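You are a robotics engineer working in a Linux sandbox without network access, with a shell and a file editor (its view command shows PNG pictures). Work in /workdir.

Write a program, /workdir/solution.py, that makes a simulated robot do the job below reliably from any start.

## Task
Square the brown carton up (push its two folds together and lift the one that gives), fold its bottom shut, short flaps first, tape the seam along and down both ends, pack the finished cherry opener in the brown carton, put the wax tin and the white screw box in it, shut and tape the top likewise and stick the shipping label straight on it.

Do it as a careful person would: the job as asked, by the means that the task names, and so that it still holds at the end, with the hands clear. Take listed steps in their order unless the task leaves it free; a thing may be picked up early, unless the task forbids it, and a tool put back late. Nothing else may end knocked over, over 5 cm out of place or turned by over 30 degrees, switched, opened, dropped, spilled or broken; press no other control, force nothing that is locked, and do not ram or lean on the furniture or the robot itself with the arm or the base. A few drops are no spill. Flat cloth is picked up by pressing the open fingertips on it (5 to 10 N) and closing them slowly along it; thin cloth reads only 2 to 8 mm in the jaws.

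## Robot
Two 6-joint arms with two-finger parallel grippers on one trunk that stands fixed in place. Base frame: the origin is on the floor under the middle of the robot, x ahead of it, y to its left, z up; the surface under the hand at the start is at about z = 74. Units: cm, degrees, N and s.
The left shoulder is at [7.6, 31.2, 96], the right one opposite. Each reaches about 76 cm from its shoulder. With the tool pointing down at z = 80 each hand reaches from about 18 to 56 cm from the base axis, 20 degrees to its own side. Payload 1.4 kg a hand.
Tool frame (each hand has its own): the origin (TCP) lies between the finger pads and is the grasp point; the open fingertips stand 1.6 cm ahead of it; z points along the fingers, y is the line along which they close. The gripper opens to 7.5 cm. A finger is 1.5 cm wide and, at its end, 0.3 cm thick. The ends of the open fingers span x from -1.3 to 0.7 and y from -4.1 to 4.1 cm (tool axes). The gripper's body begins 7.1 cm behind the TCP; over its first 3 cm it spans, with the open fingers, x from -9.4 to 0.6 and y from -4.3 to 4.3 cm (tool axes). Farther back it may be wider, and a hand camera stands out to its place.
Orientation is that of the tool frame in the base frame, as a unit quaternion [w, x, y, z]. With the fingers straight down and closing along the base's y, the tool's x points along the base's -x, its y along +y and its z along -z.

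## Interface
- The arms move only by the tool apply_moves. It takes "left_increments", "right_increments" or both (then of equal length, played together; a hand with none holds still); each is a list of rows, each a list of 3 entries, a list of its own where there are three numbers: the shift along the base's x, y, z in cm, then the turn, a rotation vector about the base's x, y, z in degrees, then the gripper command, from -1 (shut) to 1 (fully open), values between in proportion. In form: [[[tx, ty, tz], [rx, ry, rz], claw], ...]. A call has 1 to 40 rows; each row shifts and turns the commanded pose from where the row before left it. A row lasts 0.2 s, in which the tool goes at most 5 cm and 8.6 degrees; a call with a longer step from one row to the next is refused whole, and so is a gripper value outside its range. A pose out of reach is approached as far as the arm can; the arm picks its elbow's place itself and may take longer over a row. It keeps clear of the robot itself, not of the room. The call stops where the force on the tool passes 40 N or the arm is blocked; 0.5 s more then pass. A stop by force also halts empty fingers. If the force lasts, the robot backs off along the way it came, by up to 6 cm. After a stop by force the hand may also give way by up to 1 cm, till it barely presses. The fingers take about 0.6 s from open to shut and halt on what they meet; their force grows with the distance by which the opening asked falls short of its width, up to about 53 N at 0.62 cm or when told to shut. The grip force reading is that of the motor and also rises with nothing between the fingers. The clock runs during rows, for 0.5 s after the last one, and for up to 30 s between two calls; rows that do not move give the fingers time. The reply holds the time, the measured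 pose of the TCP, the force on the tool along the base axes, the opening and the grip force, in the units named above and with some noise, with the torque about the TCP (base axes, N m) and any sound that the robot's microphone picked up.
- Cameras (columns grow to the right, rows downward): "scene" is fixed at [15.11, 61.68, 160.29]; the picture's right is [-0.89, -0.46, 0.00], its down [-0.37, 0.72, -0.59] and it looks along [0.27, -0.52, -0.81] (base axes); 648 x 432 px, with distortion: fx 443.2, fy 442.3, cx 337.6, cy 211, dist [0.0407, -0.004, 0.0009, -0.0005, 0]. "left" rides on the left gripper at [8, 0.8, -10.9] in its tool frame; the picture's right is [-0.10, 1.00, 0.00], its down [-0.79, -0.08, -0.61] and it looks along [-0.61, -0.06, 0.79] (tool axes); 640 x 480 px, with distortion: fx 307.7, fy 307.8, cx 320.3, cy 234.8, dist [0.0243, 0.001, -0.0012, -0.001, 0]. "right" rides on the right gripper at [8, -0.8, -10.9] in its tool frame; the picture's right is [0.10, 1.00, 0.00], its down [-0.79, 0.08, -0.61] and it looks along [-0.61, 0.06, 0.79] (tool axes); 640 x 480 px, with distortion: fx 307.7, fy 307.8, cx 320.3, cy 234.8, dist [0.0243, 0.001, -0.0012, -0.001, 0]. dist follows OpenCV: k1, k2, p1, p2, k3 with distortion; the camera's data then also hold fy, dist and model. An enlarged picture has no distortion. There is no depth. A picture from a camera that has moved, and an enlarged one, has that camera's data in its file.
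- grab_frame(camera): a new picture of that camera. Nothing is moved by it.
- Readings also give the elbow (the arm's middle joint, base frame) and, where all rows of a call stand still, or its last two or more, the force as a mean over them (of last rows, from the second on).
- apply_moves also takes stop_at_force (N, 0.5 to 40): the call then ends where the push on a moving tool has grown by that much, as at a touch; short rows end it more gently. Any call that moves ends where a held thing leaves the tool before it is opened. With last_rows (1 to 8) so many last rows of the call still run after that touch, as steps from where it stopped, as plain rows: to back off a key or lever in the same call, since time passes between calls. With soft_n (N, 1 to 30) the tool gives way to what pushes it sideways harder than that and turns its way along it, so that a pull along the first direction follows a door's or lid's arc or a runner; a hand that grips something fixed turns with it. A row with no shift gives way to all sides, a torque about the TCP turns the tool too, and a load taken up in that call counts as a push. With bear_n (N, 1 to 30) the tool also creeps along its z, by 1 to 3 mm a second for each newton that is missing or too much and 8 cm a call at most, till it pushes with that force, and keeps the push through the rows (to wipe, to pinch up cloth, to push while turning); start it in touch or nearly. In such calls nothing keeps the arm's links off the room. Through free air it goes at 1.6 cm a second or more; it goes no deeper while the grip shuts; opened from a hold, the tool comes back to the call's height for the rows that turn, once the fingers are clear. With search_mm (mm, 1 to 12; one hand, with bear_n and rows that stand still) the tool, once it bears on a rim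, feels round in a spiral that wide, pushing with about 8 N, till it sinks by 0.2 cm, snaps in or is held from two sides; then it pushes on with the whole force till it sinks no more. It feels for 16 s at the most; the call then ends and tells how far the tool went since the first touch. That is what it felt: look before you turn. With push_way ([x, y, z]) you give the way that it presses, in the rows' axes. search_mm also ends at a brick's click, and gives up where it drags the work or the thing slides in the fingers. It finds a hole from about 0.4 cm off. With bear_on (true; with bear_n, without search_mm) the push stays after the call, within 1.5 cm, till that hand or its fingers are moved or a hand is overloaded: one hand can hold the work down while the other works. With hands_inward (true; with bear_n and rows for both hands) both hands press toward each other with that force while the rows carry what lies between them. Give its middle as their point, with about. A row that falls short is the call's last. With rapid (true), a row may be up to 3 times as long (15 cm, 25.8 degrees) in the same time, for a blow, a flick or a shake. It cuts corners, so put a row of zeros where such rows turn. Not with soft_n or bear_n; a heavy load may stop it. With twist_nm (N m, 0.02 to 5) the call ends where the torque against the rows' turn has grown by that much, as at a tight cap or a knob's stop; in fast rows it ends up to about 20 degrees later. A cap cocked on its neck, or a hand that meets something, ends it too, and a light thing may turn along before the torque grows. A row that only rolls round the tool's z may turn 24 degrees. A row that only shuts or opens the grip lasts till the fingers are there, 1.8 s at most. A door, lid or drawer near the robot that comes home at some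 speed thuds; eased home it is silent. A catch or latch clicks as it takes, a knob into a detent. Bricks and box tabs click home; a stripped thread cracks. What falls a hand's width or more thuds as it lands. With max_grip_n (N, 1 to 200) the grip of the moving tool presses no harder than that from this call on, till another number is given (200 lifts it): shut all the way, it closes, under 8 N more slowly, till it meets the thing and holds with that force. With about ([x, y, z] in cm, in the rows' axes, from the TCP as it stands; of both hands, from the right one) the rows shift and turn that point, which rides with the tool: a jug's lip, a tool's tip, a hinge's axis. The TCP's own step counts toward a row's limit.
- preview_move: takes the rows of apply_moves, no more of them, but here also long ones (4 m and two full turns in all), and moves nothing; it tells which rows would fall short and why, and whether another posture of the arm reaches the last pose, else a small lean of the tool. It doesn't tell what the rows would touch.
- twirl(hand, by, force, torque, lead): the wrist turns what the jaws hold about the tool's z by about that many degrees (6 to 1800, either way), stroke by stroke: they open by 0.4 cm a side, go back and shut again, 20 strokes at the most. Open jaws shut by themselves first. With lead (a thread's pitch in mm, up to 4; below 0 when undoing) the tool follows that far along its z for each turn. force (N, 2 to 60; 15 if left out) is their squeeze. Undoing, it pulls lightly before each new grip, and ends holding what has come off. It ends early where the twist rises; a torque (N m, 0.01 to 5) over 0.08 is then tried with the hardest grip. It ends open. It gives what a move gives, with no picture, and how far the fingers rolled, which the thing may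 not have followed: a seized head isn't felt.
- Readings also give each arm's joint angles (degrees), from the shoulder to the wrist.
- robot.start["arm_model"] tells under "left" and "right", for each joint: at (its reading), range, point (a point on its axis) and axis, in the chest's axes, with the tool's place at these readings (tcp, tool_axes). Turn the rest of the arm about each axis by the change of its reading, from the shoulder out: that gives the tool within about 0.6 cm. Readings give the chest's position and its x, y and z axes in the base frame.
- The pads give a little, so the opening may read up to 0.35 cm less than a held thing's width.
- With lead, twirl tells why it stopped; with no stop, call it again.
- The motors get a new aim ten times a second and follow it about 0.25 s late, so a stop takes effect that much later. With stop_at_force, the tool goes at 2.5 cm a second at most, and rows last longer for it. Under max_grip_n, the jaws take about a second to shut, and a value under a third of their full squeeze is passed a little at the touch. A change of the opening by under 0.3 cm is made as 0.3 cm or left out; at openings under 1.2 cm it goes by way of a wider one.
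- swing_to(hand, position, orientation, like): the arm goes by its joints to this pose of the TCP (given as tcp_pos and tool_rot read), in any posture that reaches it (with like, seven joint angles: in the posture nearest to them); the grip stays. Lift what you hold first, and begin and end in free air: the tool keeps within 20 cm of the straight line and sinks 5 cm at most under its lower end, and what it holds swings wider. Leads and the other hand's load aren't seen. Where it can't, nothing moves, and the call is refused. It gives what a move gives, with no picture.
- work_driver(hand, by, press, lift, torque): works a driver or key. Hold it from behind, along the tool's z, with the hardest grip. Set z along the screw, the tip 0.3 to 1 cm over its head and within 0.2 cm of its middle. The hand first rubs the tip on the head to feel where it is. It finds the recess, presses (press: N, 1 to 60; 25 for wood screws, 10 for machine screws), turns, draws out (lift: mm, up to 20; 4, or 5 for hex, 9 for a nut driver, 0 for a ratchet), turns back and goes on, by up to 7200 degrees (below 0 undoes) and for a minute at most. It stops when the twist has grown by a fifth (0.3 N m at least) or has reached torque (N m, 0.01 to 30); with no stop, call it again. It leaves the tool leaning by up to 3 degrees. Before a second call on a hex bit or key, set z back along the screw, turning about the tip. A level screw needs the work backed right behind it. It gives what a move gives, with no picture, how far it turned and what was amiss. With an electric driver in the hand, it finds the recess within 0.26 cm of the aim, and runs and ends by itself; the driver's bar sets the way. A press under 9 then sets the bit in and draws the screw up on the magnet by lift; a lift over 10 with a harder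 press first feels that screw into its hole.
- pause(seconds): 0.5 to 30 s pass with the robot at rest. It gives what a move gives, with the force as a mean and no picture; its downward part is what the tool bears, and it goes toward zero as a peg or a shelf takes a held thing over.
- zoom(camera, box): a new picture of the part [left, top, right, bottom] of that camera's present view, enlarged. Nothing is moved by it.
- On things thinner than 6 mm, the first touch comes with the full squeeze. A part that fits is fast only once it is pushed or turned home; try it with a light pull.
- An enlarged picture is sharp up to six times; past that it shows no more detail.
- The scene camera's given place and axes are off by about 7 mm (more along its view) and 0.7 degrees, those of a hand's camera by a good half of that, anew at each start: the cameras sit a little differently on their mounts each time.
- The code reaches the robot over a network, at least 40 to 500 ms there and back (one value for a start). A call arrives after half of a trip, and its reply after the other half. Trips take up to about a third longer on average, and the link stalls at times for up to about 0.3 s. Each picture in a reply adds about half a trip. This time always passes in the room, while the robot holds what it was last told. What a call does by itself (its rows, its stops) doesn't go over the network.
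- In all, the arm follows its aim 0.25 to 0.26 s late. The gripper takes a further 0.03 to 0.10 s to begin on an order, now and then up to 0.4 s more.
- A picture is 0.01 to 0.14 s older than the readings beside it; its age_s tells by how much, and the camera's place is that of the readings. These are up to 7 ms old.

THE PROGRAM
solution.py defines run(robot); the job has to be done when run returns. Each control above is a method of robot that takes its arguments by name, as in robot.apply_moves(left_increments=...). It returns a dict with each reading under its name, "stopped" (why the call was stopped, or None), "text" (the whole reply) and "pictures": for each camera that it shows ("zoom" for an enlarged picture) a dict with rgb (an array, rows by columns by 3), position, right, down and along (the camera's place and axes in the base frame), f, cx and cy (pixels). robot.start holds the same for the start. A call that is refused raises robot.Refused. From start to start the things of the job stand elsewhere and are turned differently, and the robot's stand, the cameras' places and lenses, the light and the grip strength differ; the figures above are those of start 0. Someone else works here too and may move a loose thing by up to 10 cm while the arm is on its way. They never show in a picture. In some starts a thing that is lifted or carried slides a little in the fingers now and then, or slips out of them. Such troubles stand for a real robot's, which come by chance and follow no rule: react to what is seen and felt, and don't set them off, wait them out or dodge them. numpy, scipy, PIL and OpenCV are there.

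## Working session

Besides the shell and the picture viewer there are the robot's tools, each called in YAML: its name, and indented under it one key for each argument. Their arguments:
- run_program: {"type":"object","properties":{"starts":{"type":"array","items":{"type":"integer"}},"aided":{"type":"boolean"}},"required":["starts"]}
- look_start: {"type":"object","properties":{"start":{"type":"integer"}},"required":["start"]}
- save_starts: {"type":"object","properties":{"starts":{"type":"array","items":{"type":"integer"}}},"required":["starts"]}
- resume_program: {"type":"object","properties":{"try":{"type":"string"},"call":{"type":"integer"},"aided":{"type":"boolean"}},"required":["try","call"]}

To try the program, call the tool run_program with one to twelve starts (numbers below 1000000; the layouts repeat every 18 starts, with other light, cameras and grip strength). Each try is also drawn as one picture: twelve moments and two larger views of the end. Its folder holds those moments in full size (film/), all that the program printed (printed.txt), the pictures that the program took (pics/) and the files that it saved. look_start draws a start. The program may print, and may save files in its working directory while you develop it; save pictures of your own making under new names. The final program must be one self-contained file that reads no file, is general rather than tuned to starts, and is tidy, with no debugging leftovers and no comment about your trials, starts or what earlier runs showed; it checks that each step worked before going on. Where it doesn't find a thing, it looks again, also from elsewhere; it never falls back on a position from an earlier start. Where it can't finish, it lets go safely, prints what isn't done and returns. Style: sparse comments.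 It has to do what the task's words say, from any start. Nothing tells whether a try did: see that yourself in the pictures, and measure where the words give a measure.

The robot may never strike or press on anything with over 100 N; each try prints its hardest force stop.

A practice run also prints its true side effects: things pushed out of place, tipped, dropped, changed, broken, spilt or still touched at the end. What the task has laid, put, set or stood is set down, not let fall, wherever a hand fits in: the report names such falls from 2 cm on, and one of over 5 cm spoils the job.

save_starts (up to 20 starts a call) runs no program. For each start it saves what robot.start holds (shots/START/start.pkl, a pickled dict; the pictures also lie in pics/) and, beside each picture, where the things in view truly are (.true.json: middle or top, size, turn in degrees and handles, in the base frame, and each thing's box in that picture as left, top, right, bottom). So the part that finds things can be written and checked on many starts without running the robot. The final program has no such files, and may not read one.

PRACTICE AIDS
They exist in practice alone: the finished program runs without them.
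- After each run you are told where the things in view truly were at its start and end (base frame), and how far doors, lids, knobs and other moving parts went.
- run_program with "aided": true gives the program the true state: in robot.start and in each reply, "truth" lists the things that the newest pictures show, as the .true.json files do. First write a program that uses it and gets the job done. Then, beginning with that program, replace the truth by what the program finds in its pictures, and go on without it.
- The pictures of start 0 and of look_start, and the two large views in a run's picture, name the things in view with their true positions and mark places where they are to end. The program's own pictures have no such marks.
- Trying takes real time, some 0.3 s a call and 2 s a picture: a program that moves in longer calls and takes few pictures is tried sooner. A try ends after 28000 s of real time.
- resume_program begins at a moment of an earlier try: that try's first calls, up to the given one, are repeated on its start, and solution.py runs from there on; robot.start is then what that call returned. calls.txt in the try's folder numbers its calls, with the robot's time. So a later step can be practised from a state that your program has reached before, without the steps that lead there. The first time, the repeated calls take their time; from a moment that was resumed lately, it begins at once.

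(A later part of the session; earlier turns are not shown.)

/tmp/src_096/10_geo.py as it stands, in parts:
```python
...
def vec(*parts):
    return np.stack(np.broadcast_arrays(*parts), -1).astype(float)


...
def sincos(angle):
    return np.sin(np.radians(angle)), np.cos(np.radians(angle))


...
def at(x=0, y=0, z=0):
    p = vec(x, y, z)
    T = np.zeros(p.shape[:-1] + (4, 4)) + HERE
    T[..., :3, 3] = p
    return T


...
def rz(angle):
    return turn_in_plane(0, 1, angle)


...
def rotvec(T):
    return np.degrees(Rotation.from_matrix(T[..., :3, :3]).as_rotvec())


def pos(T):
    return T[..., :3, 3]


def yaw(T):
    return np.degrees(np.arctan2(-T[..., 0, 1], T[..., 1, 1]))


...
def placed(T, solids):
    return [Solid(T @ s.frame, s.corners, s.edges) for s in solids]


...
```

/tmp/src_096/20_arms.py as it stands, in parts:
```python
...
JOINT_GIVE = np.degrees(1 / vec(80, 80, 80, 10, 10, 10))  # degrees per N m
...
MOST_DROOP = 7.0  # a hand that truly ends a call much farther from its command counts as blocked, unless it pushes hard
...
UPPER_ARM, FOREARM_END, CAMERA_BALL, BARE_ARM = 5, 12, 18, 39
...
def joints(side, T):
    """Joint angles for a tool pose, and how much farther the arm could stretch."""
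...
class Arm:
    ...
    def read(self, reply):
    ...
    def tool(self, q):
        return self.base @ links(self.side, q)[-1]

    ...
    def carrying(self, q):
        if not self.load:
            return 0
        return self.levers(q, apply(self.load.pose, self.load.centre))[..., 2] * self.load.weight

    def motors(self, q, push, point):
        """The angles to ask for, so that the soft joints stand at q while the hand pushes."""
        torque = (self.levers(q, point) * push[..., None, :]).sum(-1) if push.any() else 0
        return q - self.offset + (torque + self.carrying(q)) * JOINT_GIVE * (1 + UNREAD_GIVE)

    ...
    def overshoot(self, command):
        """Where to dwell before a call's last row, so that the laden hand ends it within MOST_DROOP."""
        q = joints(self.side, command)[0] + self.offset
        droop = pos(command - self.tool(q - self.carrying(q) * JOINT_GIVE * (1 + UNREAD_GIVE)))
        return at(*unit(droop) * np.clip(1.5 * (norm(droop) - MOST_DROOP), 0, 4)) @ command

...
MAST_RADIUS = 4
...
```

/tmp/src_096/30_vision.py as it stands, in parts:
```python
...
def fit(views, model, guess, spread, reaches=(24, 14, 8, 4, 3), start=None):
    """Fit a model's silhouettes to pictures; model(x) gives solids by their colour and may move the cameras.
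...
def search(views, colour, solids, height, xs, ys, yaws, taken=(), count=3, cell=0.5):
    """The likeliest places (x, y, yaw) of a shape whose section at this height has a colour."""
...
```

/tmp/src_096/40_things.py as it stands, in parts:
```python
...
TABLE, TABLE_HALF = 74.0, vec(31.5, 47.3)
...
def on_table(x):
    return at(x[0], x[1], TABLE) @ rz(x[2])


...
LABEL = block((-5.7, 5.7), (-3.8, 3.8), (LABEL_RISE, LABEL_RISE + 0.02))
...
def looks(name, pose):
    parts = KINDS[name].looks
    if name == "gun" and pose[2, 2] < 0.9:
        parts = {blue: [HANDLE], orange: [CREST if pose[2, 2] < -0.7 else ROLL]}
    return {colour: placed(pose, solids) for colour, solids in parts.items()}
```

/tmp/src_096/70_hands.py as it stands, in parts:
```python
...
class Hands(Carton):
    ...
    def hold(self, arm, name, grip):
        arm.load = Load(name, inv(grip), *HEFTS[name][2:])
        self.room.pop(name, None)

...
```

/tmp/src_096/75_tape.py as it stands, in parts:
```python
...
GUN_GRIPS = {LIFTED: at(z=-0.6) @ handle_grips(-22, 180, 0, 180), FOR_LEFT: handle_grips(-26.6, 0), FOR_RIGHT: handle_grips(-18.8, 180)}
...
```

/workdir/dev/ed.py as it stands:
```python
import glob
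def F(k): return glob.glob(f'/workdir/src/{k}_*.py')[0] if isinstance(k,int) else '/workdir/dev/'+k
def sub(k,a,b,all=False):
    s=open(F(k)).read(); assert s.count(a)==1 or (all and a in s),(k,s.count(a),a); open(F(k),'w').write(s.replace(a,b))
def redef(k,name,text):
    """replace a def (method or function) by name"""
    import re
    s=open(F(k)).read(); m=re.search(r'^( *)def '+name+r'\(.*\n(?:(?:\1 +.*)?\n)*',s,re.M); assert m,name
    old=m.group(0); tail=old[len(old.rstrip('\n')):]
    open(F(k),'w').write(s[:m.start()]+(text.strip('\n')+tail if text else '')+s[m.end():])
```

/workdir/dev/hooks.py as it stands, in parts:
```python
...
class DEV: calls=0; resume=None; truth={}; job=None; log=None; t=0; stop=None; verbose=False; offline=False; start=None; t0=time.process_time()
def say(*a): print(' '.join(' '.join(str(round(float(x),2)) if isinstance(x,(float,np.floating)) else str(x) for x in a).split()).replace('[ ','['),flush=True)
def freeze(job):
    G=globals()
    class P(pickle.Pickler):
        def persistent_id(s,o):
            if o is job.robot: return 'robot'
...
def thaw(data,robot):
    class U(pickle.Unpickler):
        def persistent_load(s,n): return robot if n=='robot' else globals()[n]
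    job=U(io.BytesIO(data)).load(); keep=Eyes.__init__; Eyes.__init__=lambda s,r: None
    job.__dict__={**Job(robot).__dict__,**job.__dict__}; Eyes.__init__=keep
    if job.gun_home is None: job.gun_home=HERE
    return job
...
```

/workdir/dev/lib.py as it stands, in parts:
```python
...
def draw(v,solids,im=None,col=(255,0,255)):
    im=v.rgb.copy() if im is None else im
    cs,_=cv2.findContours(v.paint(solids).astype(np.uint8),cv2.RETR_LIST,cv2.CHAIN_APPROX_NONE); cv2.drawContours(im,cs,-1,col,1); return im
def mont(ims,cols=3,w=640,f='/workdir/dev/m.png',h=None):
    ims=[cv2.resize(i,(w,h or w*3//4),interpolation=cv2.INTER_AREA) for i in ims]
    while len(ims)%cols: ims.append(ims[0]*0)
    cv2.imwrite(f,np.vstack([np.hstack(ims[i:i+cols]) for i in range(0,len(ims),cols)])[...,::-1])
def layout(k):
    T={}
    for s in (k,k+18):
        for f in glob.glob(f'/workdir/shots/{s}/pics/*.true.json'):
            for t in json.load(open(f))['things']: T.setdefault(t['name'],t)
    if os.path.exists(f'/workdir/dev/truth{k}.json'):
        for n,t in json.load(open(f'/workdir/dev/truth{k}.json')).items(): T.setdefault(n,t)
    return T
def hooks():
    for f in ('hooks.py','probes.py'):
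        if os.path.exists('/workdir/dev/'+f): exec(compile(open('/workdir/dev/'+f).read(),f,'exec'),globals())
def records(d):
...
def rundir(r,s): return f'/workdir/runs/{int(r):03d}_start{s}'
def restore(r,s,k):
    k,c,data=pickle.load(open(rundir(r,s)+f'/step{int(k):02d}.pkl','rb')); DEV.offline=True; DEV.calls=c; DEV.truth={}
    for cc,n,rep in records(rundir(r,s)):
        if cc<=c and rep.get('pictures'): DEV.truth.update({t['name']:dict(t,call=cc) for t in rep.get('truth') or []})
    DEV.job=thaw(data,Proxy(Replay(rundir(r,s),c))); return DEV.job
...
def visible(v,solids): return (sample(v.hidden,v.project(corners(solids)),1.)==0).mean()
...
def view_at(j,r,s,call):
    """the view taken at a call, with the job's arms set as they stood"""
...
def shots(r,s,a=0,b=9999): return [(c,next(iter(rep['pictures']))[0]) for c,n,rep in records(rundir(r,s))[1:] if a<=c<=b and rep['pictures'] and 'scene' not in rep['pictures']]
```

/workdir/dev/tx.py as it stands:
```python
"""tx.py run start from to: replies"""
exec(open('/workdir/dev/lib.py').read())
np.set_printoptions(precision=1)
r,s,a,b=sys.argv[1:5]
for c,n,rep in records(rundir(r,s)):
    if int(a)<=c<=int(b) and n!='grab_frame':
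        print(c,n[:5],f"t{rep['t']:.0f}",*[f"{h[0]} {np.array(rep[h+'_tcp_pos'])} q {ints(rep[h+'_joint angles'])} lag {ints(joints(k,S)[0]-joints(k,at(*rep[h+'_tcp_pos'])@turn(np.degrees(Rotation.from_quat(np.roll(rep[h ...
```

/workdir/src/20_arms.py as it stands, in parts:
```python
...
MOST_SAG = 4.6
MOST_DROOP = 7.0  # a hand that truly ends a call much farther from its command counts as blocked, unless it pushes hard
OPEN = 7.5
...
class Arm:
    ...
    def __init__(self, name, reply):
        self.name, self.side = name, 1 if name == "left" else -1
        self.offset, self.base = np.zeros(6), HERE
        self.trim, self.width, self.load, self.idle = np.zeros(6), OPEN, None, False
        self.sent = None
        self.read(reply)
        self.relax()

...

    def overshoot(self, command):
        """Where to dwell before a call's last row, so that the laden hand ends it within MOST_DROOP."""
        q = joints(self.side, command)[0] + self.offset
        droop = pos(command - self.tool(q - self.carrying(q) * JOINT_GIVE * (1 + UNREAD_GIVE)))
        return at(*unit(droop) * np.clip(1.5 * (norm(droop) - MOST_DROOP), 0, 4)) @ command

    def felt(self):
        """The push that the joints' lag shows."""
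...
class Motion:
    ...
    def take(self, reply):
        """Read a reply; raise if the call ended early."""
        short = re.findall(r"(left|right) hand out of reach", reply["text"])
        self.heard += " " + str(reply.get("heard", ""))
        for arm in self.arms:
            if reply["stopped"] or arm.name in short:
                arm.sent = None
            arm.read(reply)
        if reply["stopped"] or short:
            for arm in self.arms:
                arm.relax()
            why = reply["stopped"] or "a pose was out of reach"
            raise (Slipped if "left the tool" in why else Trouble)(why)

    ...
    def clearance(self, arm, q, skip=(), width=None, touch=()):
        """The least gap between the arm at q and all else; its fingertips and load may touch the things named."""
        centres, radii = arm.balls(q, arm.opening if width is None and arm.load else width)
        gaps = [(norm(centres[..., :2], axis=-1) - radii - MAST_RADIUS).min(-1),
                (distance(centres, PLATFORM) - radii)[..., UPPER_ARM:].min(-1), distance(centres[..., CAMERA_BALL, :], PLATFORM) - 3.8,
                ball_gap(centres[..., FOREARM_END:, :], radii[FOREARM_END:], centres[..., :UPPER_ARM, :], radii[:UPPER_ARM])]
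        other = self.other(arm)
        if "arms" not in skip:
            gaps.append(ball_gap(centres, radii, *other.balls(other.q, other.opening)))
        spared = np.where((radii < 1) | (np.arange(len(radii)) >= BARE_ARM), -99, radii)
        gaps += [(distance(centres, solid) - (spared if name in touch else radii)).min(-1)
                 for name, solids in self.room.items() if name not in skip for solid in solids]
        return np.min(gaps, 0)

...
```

```bash
cd /workdir && cat > dev/blk2.py <<'E'
exec(open('/workdir/dev/lib.py').read())
np.set_printoptions(precision=1)
for r,s,h,a0,a1 in ((96,111,0,205,218),(96,111,0,540,561),(96,118,0,215,232),(96,118,0,256,262),(96,118,0,301,309),(96,114,1,240,254),(96,114,1,617,624)):
    j=restore(r,s,2); a=j.arms[h]; j.hold(a,'gun',GUN_GRIPS[2+h]); print('--',s,a.offset,pos(a.base),pos(j.G),yaw(j.G).round(1))
    for c,n,rep in records(rundir(r,s)):
        if n=='apply_moves' and a0<=c<=a1 and not np.allclose(a.sent,rep['sent'][h]):
            a.sent=C=rep['sent'][h]; a.read(rep); q=joints(a.side,C)[0]+a.offset
            D=a.tool(q-a.carrying(q)*JOINT_GIVE*1.1); T=inv(j.G)@D
            say(c,'pred',norm(pos(C-D)),'true frame',pos(C-T),norm(pos(C-T)),'ang',norm(rotvec(C@inv(D))),'over',norm(pos(a.overshoot(C)-C)),'meas',norm(pos(C-a.pose)),norm(pos(C-a.read_pose)),'F',norm(rep[a.name+'_force']),'BLOCK' if rep['stopped'] else '')
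E
dev/py dev/blk2.py
```

```text
-- 111 [ 0.1  1.1 -0.9  3.2  0.3  0.7] [ 0.1  0.4 -0.2] [-1.   0.1  0. ] -0.3
205 pred 6.27 true frame [-1.9 -0.5 6.2] 6.48 ang 12.77 over 0.0 meas 6.13 4.21 F 4.41
210 pred 6.38 true frame [-1.5 -0.6 6.3] 6.54 ang 13.0 over 0.0 meas 6.34 4.42 F 3.91
211 pred 6.42 true frame [-1.6 -0.6 6.4] 6.58 ang 13.06 over 0.0 meas 6.11 4.21 F 4.22
212 pred 6.39 true frame [-1.6 -0.6 6.3] 6.55 ang 13.02 over 0.0 meas 6.28 4.36 F 4.71
213 pred 6.31 true frame [-1.6 -0.6 6.3] 6.47 ang 13.03 over 0.0 meas 6.09 4.18 F 4.41
215 pred 6.3 true frame [-1.7 -0.5 6.2] 6.48 ang 13.02 over 0.0 meas 6.17 4.27 F 4.55
216 pred 6.29 true frame [-1.8 -0.5 6.2] 6.48 ang 13.0 over 0.0 meas 6.1 4.2 F 4.28
217 pred 5.21 true frame [-1.7 -0.2 5.1] 5.43 ang 11.46 over 0.0 meas 5.37 3.66 F 5.01
218 pred 5.23 true frame [-1.7 -0.2 5.2] 5.45 ang 11.48 over 0.0 meas 5.16 3.45 F 4.9
-- 111 [ 0.1  1.1 -0.9  3.2  0.3  0.7] [ 0.1  0.4 -0.2] [-1.   0.1  0. ] -0.3
540 pred 6.17 true frame [-1.5 -0.7 6.1] 6.32 ang 12.88 over 0.0 meas 6.06 4.23 F 0.32
553 pred 6.09 true frame [-1. -0.8 6.1] 6.18 ang 12.8 over 0.0 meas 5.85 4.03 F 1.66
554 pred 6.11 true frame [-1. -0.8 6.1] 6.2 ang 12.81 over 0.0 meas 6.13 4.29 F 1.22
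555 pred 6.13 true frame [-1. -0.8 6.1] 6.23 ang 12.85 over 0.0 meas 6.29 4.43 F 1.14
556 pred 6.15 true frame [-1. -0.8 6.1] 6.24 ang 12.88 over 0.0 meas 10.1 7.94 F 0.91 BLOCK
557 pred 5.73 true frame [-0.4 -0.9 5.7] 5.74 ang 12.06 over 0.0 meas 5.95 4.12 F 1.14
559 pred 5.73 true frame [-0.4 -0.9 5.7] 5.75 ang 12.05 over 0.0 meas 5.71 3.9 F 1.07
561 pred 6.17 true frame [-1.4 -0.7 6.1] 6.31 ang 12.8 over 0.0 meas 9.86 7.7 F 1.04 BLOCK
-- 118 [ 1.1  0.5  0.9  4.9  0.9 -0.8] [ 0.2  0.4 -0.2] [-1.6 -0.6  0. ] 2.2
215 pred 6.17 true frame [-2.7 0.8 6. ] 6.65 ang 11.93 over 0.0 meas 7.02 3.79 F 5.9
218 pred 5.99 true frame [-3.4 -0. 5.9] 6.79 ang 13.79 over 0.0 meas 6.18 3.13 F 6.16
230 pred 6.07 true frame [-2.9 -0.4 6. ] 6.65 ang 13.65 over 0.0 meas 6.33 3.21 F 3.31
231 pred 6.11 true frame [-3. -0.4 6. ] 6.7 ang 13.72 over 0.0 meas 6.49 3.32 F 4.49
232 pred 6.11 true frame [-3. -0.3 6. ] 6.71 ang 13.75 over 0.0 meas 6.47 3.34 F 4.08
-- 118 [ 1.1  0.5  0.9  4.9  0.9 -0.8] [ 0.2  0.4 -0.2] [-1.6 -0.6  0. ] 2.2
256 pred 6.53 true frame [-2.6 0.3 6.5] 6.99 ang 13.2 over 0.0 meas 6.64 3.41 F 4.6
261 pred 6.4 true frame [-2.6 -0. 6.4] 6.85 ang 12.97 over 0.0 meas 4.92 1.76 F 3.1
262 pred 6.28 true frame [-2.5 -0.3 6.2] 6.71 ang 12.76 over 0.0 meas 3.31 0.28 F 1.83
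-- 118 [ 1.1  0.5  0.9  4.9  0.9 -0.8] [ 0.2  0.4 -0.2] [-1.6 -0.6  0. ] 2.2
301 pred 5.44 true frame [-2.9 -0. 5.3] 6.04 ang 14.08 over 0.0 meas 4.44 1.59 F 2.87
302 pred 5.55 true frame [-3. 0.1 5.4] 6.16 ang 14.43 over 0.0 meas 5.66 2.73 F 4.08
305 pred 6.93 true frame [-2.7 0.9 6.8] 7.37 ang 13.71 over 0.0 meas 11.52 7.83 F 2.91 BLOCK
306 pred 6.73 true frame [-2.6 -0. 6.7] 7.15 ang 13.32 over 0.0 meas 10.76 7.16 F 3.02 BLOCK
309 pred 6.91 true frame [-2.9 0.8 6.8] 7.4 ang 13.74 over 0.0 meas 11.63 7.91 F 4.23 BLOCK
-- 114 [-1.4  0.1  0.6  4.5  1.3 -1.6] [ 0.2 -0.3 -0.3] [-1.2  0.7  0. ] -2.1
240 pred 6.31 true frame [-2.7 0.1 6.2] 6.81 ang 14.3 over 0.0 meas 6.32 3.5 F 4.26
247 pred 6.38 true frame [-2. 0.4 6.3] 6.6 ang 14.21 over 0.0 meas 5.98 3.11 F 2.96
248 pred 6.39 true frame [-2. 0.4 6.3] 6.62 ang 14.23 over 0.0 meas 5.93 3.06 F 4.02
249 pred 6.26 true frame [-2. 0.5 6.2] 6.49 ang 14.26 over 0.0 meas 6.21 3.3 F 5.06
251 pred 6.32 true frame [-2.1 0.4 6.2] 6.6 ang 14.38 over 0.0 meas 6.7 3.75 F 4.77
252 pred 6.3 true frame [-2.2 0.3 6.2] 6.61 ang 14.36 over 0.0 meas 6.68 3.74 F 2.44
253 pred 4.9 true frame [-2.2 0.3 4.8] 5.26 ang 12.54 over 0.0 meas 4.76 2.38 F 4.25
254 pred 4.83 true frame [-2.2 0.3 4.7] 5.21 ang 12.48 over 0.0 meas 4.65 2.32 F 3.55
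-- 114 [-1.4  0.1  0.6  4.5  1.3 -1.6] [ 0.2 -0.3 -0.3] [-1.2  0.7  0. ] -2.1
617 pred 5.42 true frame [-1.8 0.5 5.3] 5.63 ang 12.6 over 0.0 meas 5.37 2.97 F 3.6
619 pred 6.73 true frame [-2.2 0.3 6.6] 7.01 ang 14.61 over 0.0 meas 10.24 7.01 F 0.57 BLOCK
620 pred 6.51 true frame [-1.6 0.5 6.3] 6.58 ang 14.05 over 0.0 meas 6.31 3.38 F 1.17
623 pred 6.73 true frame [-2.2 0.3 6.6] 7.01 ang 14.61 over 0.0 meas 10.6 7.33 F 0.71 BLOCK
624 pred 6.52 true frame [-1.6 0.5 6.4] 6.59 ang 14.08 over 0.0 meas 6.45 3.51 F 0.99
```

```bash
cd /workdir && cat > /tmp/a.py <<'E'
exec(open('/workdir/dev/lib.py').read())
for s,cs in ((114,(562,563)),(117,(198,))):
    for c,n,rep in records(rundir(96,s)):
        if c in cs: print(c,rep['text'][:420].replace('\n',' '))
E
dev/py /tmp/a.py; dev/py dev/tx.py 96 114 559 564 | cut -c1-200; dev/py dev/tx.py 96 117 195 200 | cut -c1-200
```

```text
562 t: 1306.2 left_tcp_pos: [20.71, 21.81, 117.58] left_tool_rot: [0.506, 0.77, 0.163, 0.353] left_force: [0.4, -0.2, -3.7] left_torque: [-0.02, -0.09, 0.07] left_opening: 6.0 left_grip_force: 0.1 left_joint angles: [49.1, -76.1, 0.0, 129.9, 50.1, 95.8, -111.5] left_elbow: [-9.51, 47.89, 102.31] left hand out of reach, approached as far as the arm can: row 12 (row 12: joint 6 at its end (1 is at the shoulder); short by 1
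563 t: 1307.4 left_tcp_pos: [20.83, 21.63, 118.32] left_tool_rot: [0.506, 0.77, 0.163, 0.353] left_force: [-0.2, 0.0, -2.3] left_torque: [0.02, 0.01, -0.05] left_opening: 7.5 left_grip_force: 0.1 left_joint angles: [48.8, -74.4, 0.0, 128.2, 50.1, 95.4, -111.6] left_elbow: [-9.38, 47.6, 103.09] left hand out of reach, approached as far as the arm can: row 2 (row 2: joint 6 at its end (1 is at the shoulder); short by 0.8 c
198 t: 433.5 left_tcp_pos: [6.99, 15.3, 116.17] left_tool_rot: [0.369, 0.426, 0.691, -0.454] left_force: [0.0, -0.6, -1.6] left_torque: [0.0, -0.01, 0.04] left_opening: 5.99 left_grip_force: 0.0 left_joint angles: [17.6, -58.4, 0.0, 109.3, 77.3, 30.8, -14.8] left_elbow: [-13.5, 36.2, 109.81] left hand out of reach, approached as far as the arm can: row 25 (row 25: joint 4 at its end (1 is at the shoulder); short by 1.3 c
559 apply t1292 l [ 37.8  21.5 104.1] q 16 -17 0 114 52 78 -105 lag 0 0 0 0 0 0 F 0 0 -1 o7.5 g0 | r [ 32.9 -41.6  76.6] q -19 27 0 125 23 91 -27 lag 0 0 0 0 0 0 F 2 0 1 o2.19 g55 |  
560 apply t1295 l [ 37.8  21.5 104.1] q 16 -17 0 114 52 78 -105 lag 0 0 0 0 0 0 F 1 0 0 o7.5 g0 | r [ 32.8 -41.5  80.2] q -19 21 0 122 32 91 -27 lag 0 -2 -1 0 0 0 F 0 0 -5 o2.19 g55 |  
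561 apply t1303 l [ 37.8  21.5 104.1] q 16 -17 0 114 52 78 -105 lag 0 0 0 0 0 0 F 1 0 0 o7.5 g0 | r [ 19.2   7.7 124.6] q 46 -7 0 107 -15 32 80 lag 0 -2 -1 -5 0 -1 F 0 0 -5 o2.19 g55 |  
562 apply t1306 l [ 20.7  21.8 117.6] q 49 -76 0 130 50 96 -112 lag -208 -30 -3 -117 42 172 F 0 0 -4 o6.0 g0 | r [ 19.2   7.7 124.6] q 46 -7 0 107 -15 32 80 lag 0 -2 -1 -5 0 -1 F 0 1 -4 o2.19 g55 |  
563 apply t1307 l [ 20.8  21.6 118.3] q 49 -74 0 128 50 95 -112 lag 73 -24 -5 -106 9 144 F 0 0 -2 o7.5 g0 | r [ 19.2   7.7 124.6] q 46 -7 0 107 -15 32 80 lag 0 -2 -1 -5 0 -1 F 0 0 -5 o2.19 g55 |  
564 swing t1308 l [ 20.8  21.6 118.3] q 49 -74 0 128 50 96 -112 lag -25 1 6 15 -22 -25 F 0 1 -1 o7.5 g0 | r [ 19.2   7.7 124.5] q 47 -7 0 107 -14 33 80 lag 0 -1 -1 -5 0 -1 F 0 0 -6 o2.19 g55 |  
195 apply t419 l [ 34.1  25.5 105. ] q -28 2 0 123 76 20 81 lag -1 -1 0 0 0 -1 F 0 0 0 o7.47 g0 | r [ 33.5 -35.7  76.5] q -10 28 0 123 27 88 -18 lag 0 1 0 0 0 -1 F 2 1 0 o2.18 g58 |  
196 apply t421 l [ 34.1  25.5 105. ] q -28 2 0 123 76 20 81 lag -1 -1 0 0 0 -1 F -1 0 0 o7.47 g0 | r [ 33.5 -35.7  79.8] q -10 23 0 121 34 88 -18 lag 0 -2 -1 -1 1 0 F -1 1 -5 o2.18 g58 |  
197 apply t428 l [ 34.1  25.5 105. ] q -28 2 0 123 76 20 81 lag -1 -1 0 0 0 -1 F 0 -1 0 o7.47 g0 | r [ 16.9   5.8 123.6] q 48 -14 0 116 -14 34 100 lag 1 -2 -1 -6 0 -2 F 1 0 -5 o2.18 g58 |  
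198 apply t434 l [  7.   15.3 116.2] q 18 -58 0 109 77 31 -15 lag 159 19 6 94 103 -192 F 0 -1 -2 o5.99 g0 | r [ 16.9   5.8 123.6] q 48 -15 0 116 -14 34 100 lag 1 -2 -1 -6 0 -2 F 0 0 -5 o2.18 g58 |  
199 apply t435 l [  6.8  15.3 116.2] q 19 -58 0 109 77 31 -14 lag 1 0 0 0 0 1 F 0 0 0 o7.47 g0 | r [ 17.1   5.8 123.7] q 47 -14 0 116 -13 34 100 lag 0 -1 -1 -6 0 -2 F -1 -1 -6 o2.18 g58 |  
200 swing t436 l [  6.8  15.2 116.2] q 19 -58 0 109 77 31 -14 lag 3 1 -1 3 -3 3 F 0 0 1 o7.47 g0 | r [ 17.1   5.8 123.7] q 47 -14 0 116 -13 34 100 lag 0 -1 -1 -6 0 -2 F -1 0 -6 o2.18 g58 |  
```

```bash
cd /workdir && cat > /tmp/e.py <<'E'
exec(open('/workdir/dev/ed.py').read())
sub(20,'''MOST_DROOP = 7.0 ''','''MOST_DROOP = 5.0 ''')
sub(20,'''        self.sent = None
        self.read(reply)''','''        self.sent, self.most_droop = None, MOST_DROOP
        self.read(reply)''')
redef(20,'overshoot','''
    def overshoot(self, command):
        """Where to dwell before a call's last row, so that the laden hand droops little as the call ends."""
        q = joints(self.side, command)[0]
        droop = pos(command - self.tool(2 * q + self.offset - self.motors(q + self.offset, self.push, self.point)))
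        return at(z=np.clip(1.5 * (droop[2] - self.most_droop), 0, 4.8)) @ command
''')
sub(20,'''            arm.read(reply)
        if reply["stopped"] or short:''','''            if f"({arm.name} hand): the arm was blocked" in (reply["stopped"] or ""):
                arm.most_droop -= 0.8
            arm.read(reply)
        if reply["stopped"] or short:''')
sub(20,'''        gaps = [(norm(centres[..., :2], axis=-1) - radii - MAST_RADIUS).min(-1),
''','''        wrist = centres[..., FOREARM_END, 1::-1] - (30 * arm.side, 6)  # the arm whirls round if this nears the shoulder's axis
        gaps = [(norm(centres[..., :2], axis=-1) - radii - MAST_RADIUS).min(-1), (wrist * vec(*sincos(q[..., 0]))).sum(-1) - 3,
''')
sub('hooks.py','''    if job.gun_home is None''','''    for a in job.arms: a.most_droop=getattr(a,'most_droop',MOST_DROOP)
    if job.gun_home is None''')
E
python3 /tmp/e.py; cat > /tmp/a.py <<'E'
exec(open('/workdir/dev/lib.py').read())
j=restore(96,118,1); t=layout(10)['shipping label']; P=j.G@on_table((*t['centre'][:2],t['yaw']))@rz(90); print(pos(P),yaw(P),pos(j.place['label']),pos(j.place['table']))
S=shots(96,118,0,52); V=[view_at(j,96,118,c) for c,e in S]; ims=[]
for (c,e),v in zip(S,V):
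    if visible(v,placed(P,[LABEL]))>.4 or c>47:
        x,m=fit([v],lambda x: looks('label',P@at(*x[:2])@rz(x[2])),(0,0,0),(2,2,10),(18,12,8,5,4)); print(c,e,x,round(m,2))
        ims.append(draw(v,placed(P,[LABEL])+placed(j.place['label'],[LABEL])))
mont(ims,4,450)
print(search(V[:16],white,[LABEL],TABLE+7.5,(15,80),(-60,40),np.arange(-60,61,6),j.room['leaflet']+j.room['gun']),fit(V[:16],lambda x: looks('label',P@at(*x[:2])@rz(x[2])),(0,0,0),(2,2,10),(18,12,8,5,4)))
E
dev/py /tmp/a.py
```

```text
[ 65.1 -43.6  74. ] 11.230652850340196 [20.9 38.  74. ] [45.4 -9.1 74. ]
6 l [ 0.  -0.6  0.3] 0.09
12 l [-0.5  0.3 -0.5] 0.5
14 l [-0.5  0.6 -0.9] 0.59
27 r [-1.9  2.5  0.2] 0.6
35 r [-0.2 -0.  -0.6] 0.98
42 l [ 0.2 -0.6 -0.4] 1.0
46 r [-1.4  0.  -0.3] 0.82
48 l [0. 0. 0.] 0.0
50 l [0. 0. 0.] 0.0
52 r [-1.4  0.6  0.4] 1.0
[array([ 26.5, -56.5,   6. ]), array([75.5, 32.5, 48. ]), array([ 73.5, -32. ,  -6. ])] (array([-0.2,  0.1, -1.2]), np.float64(0.5800711743772242))
```

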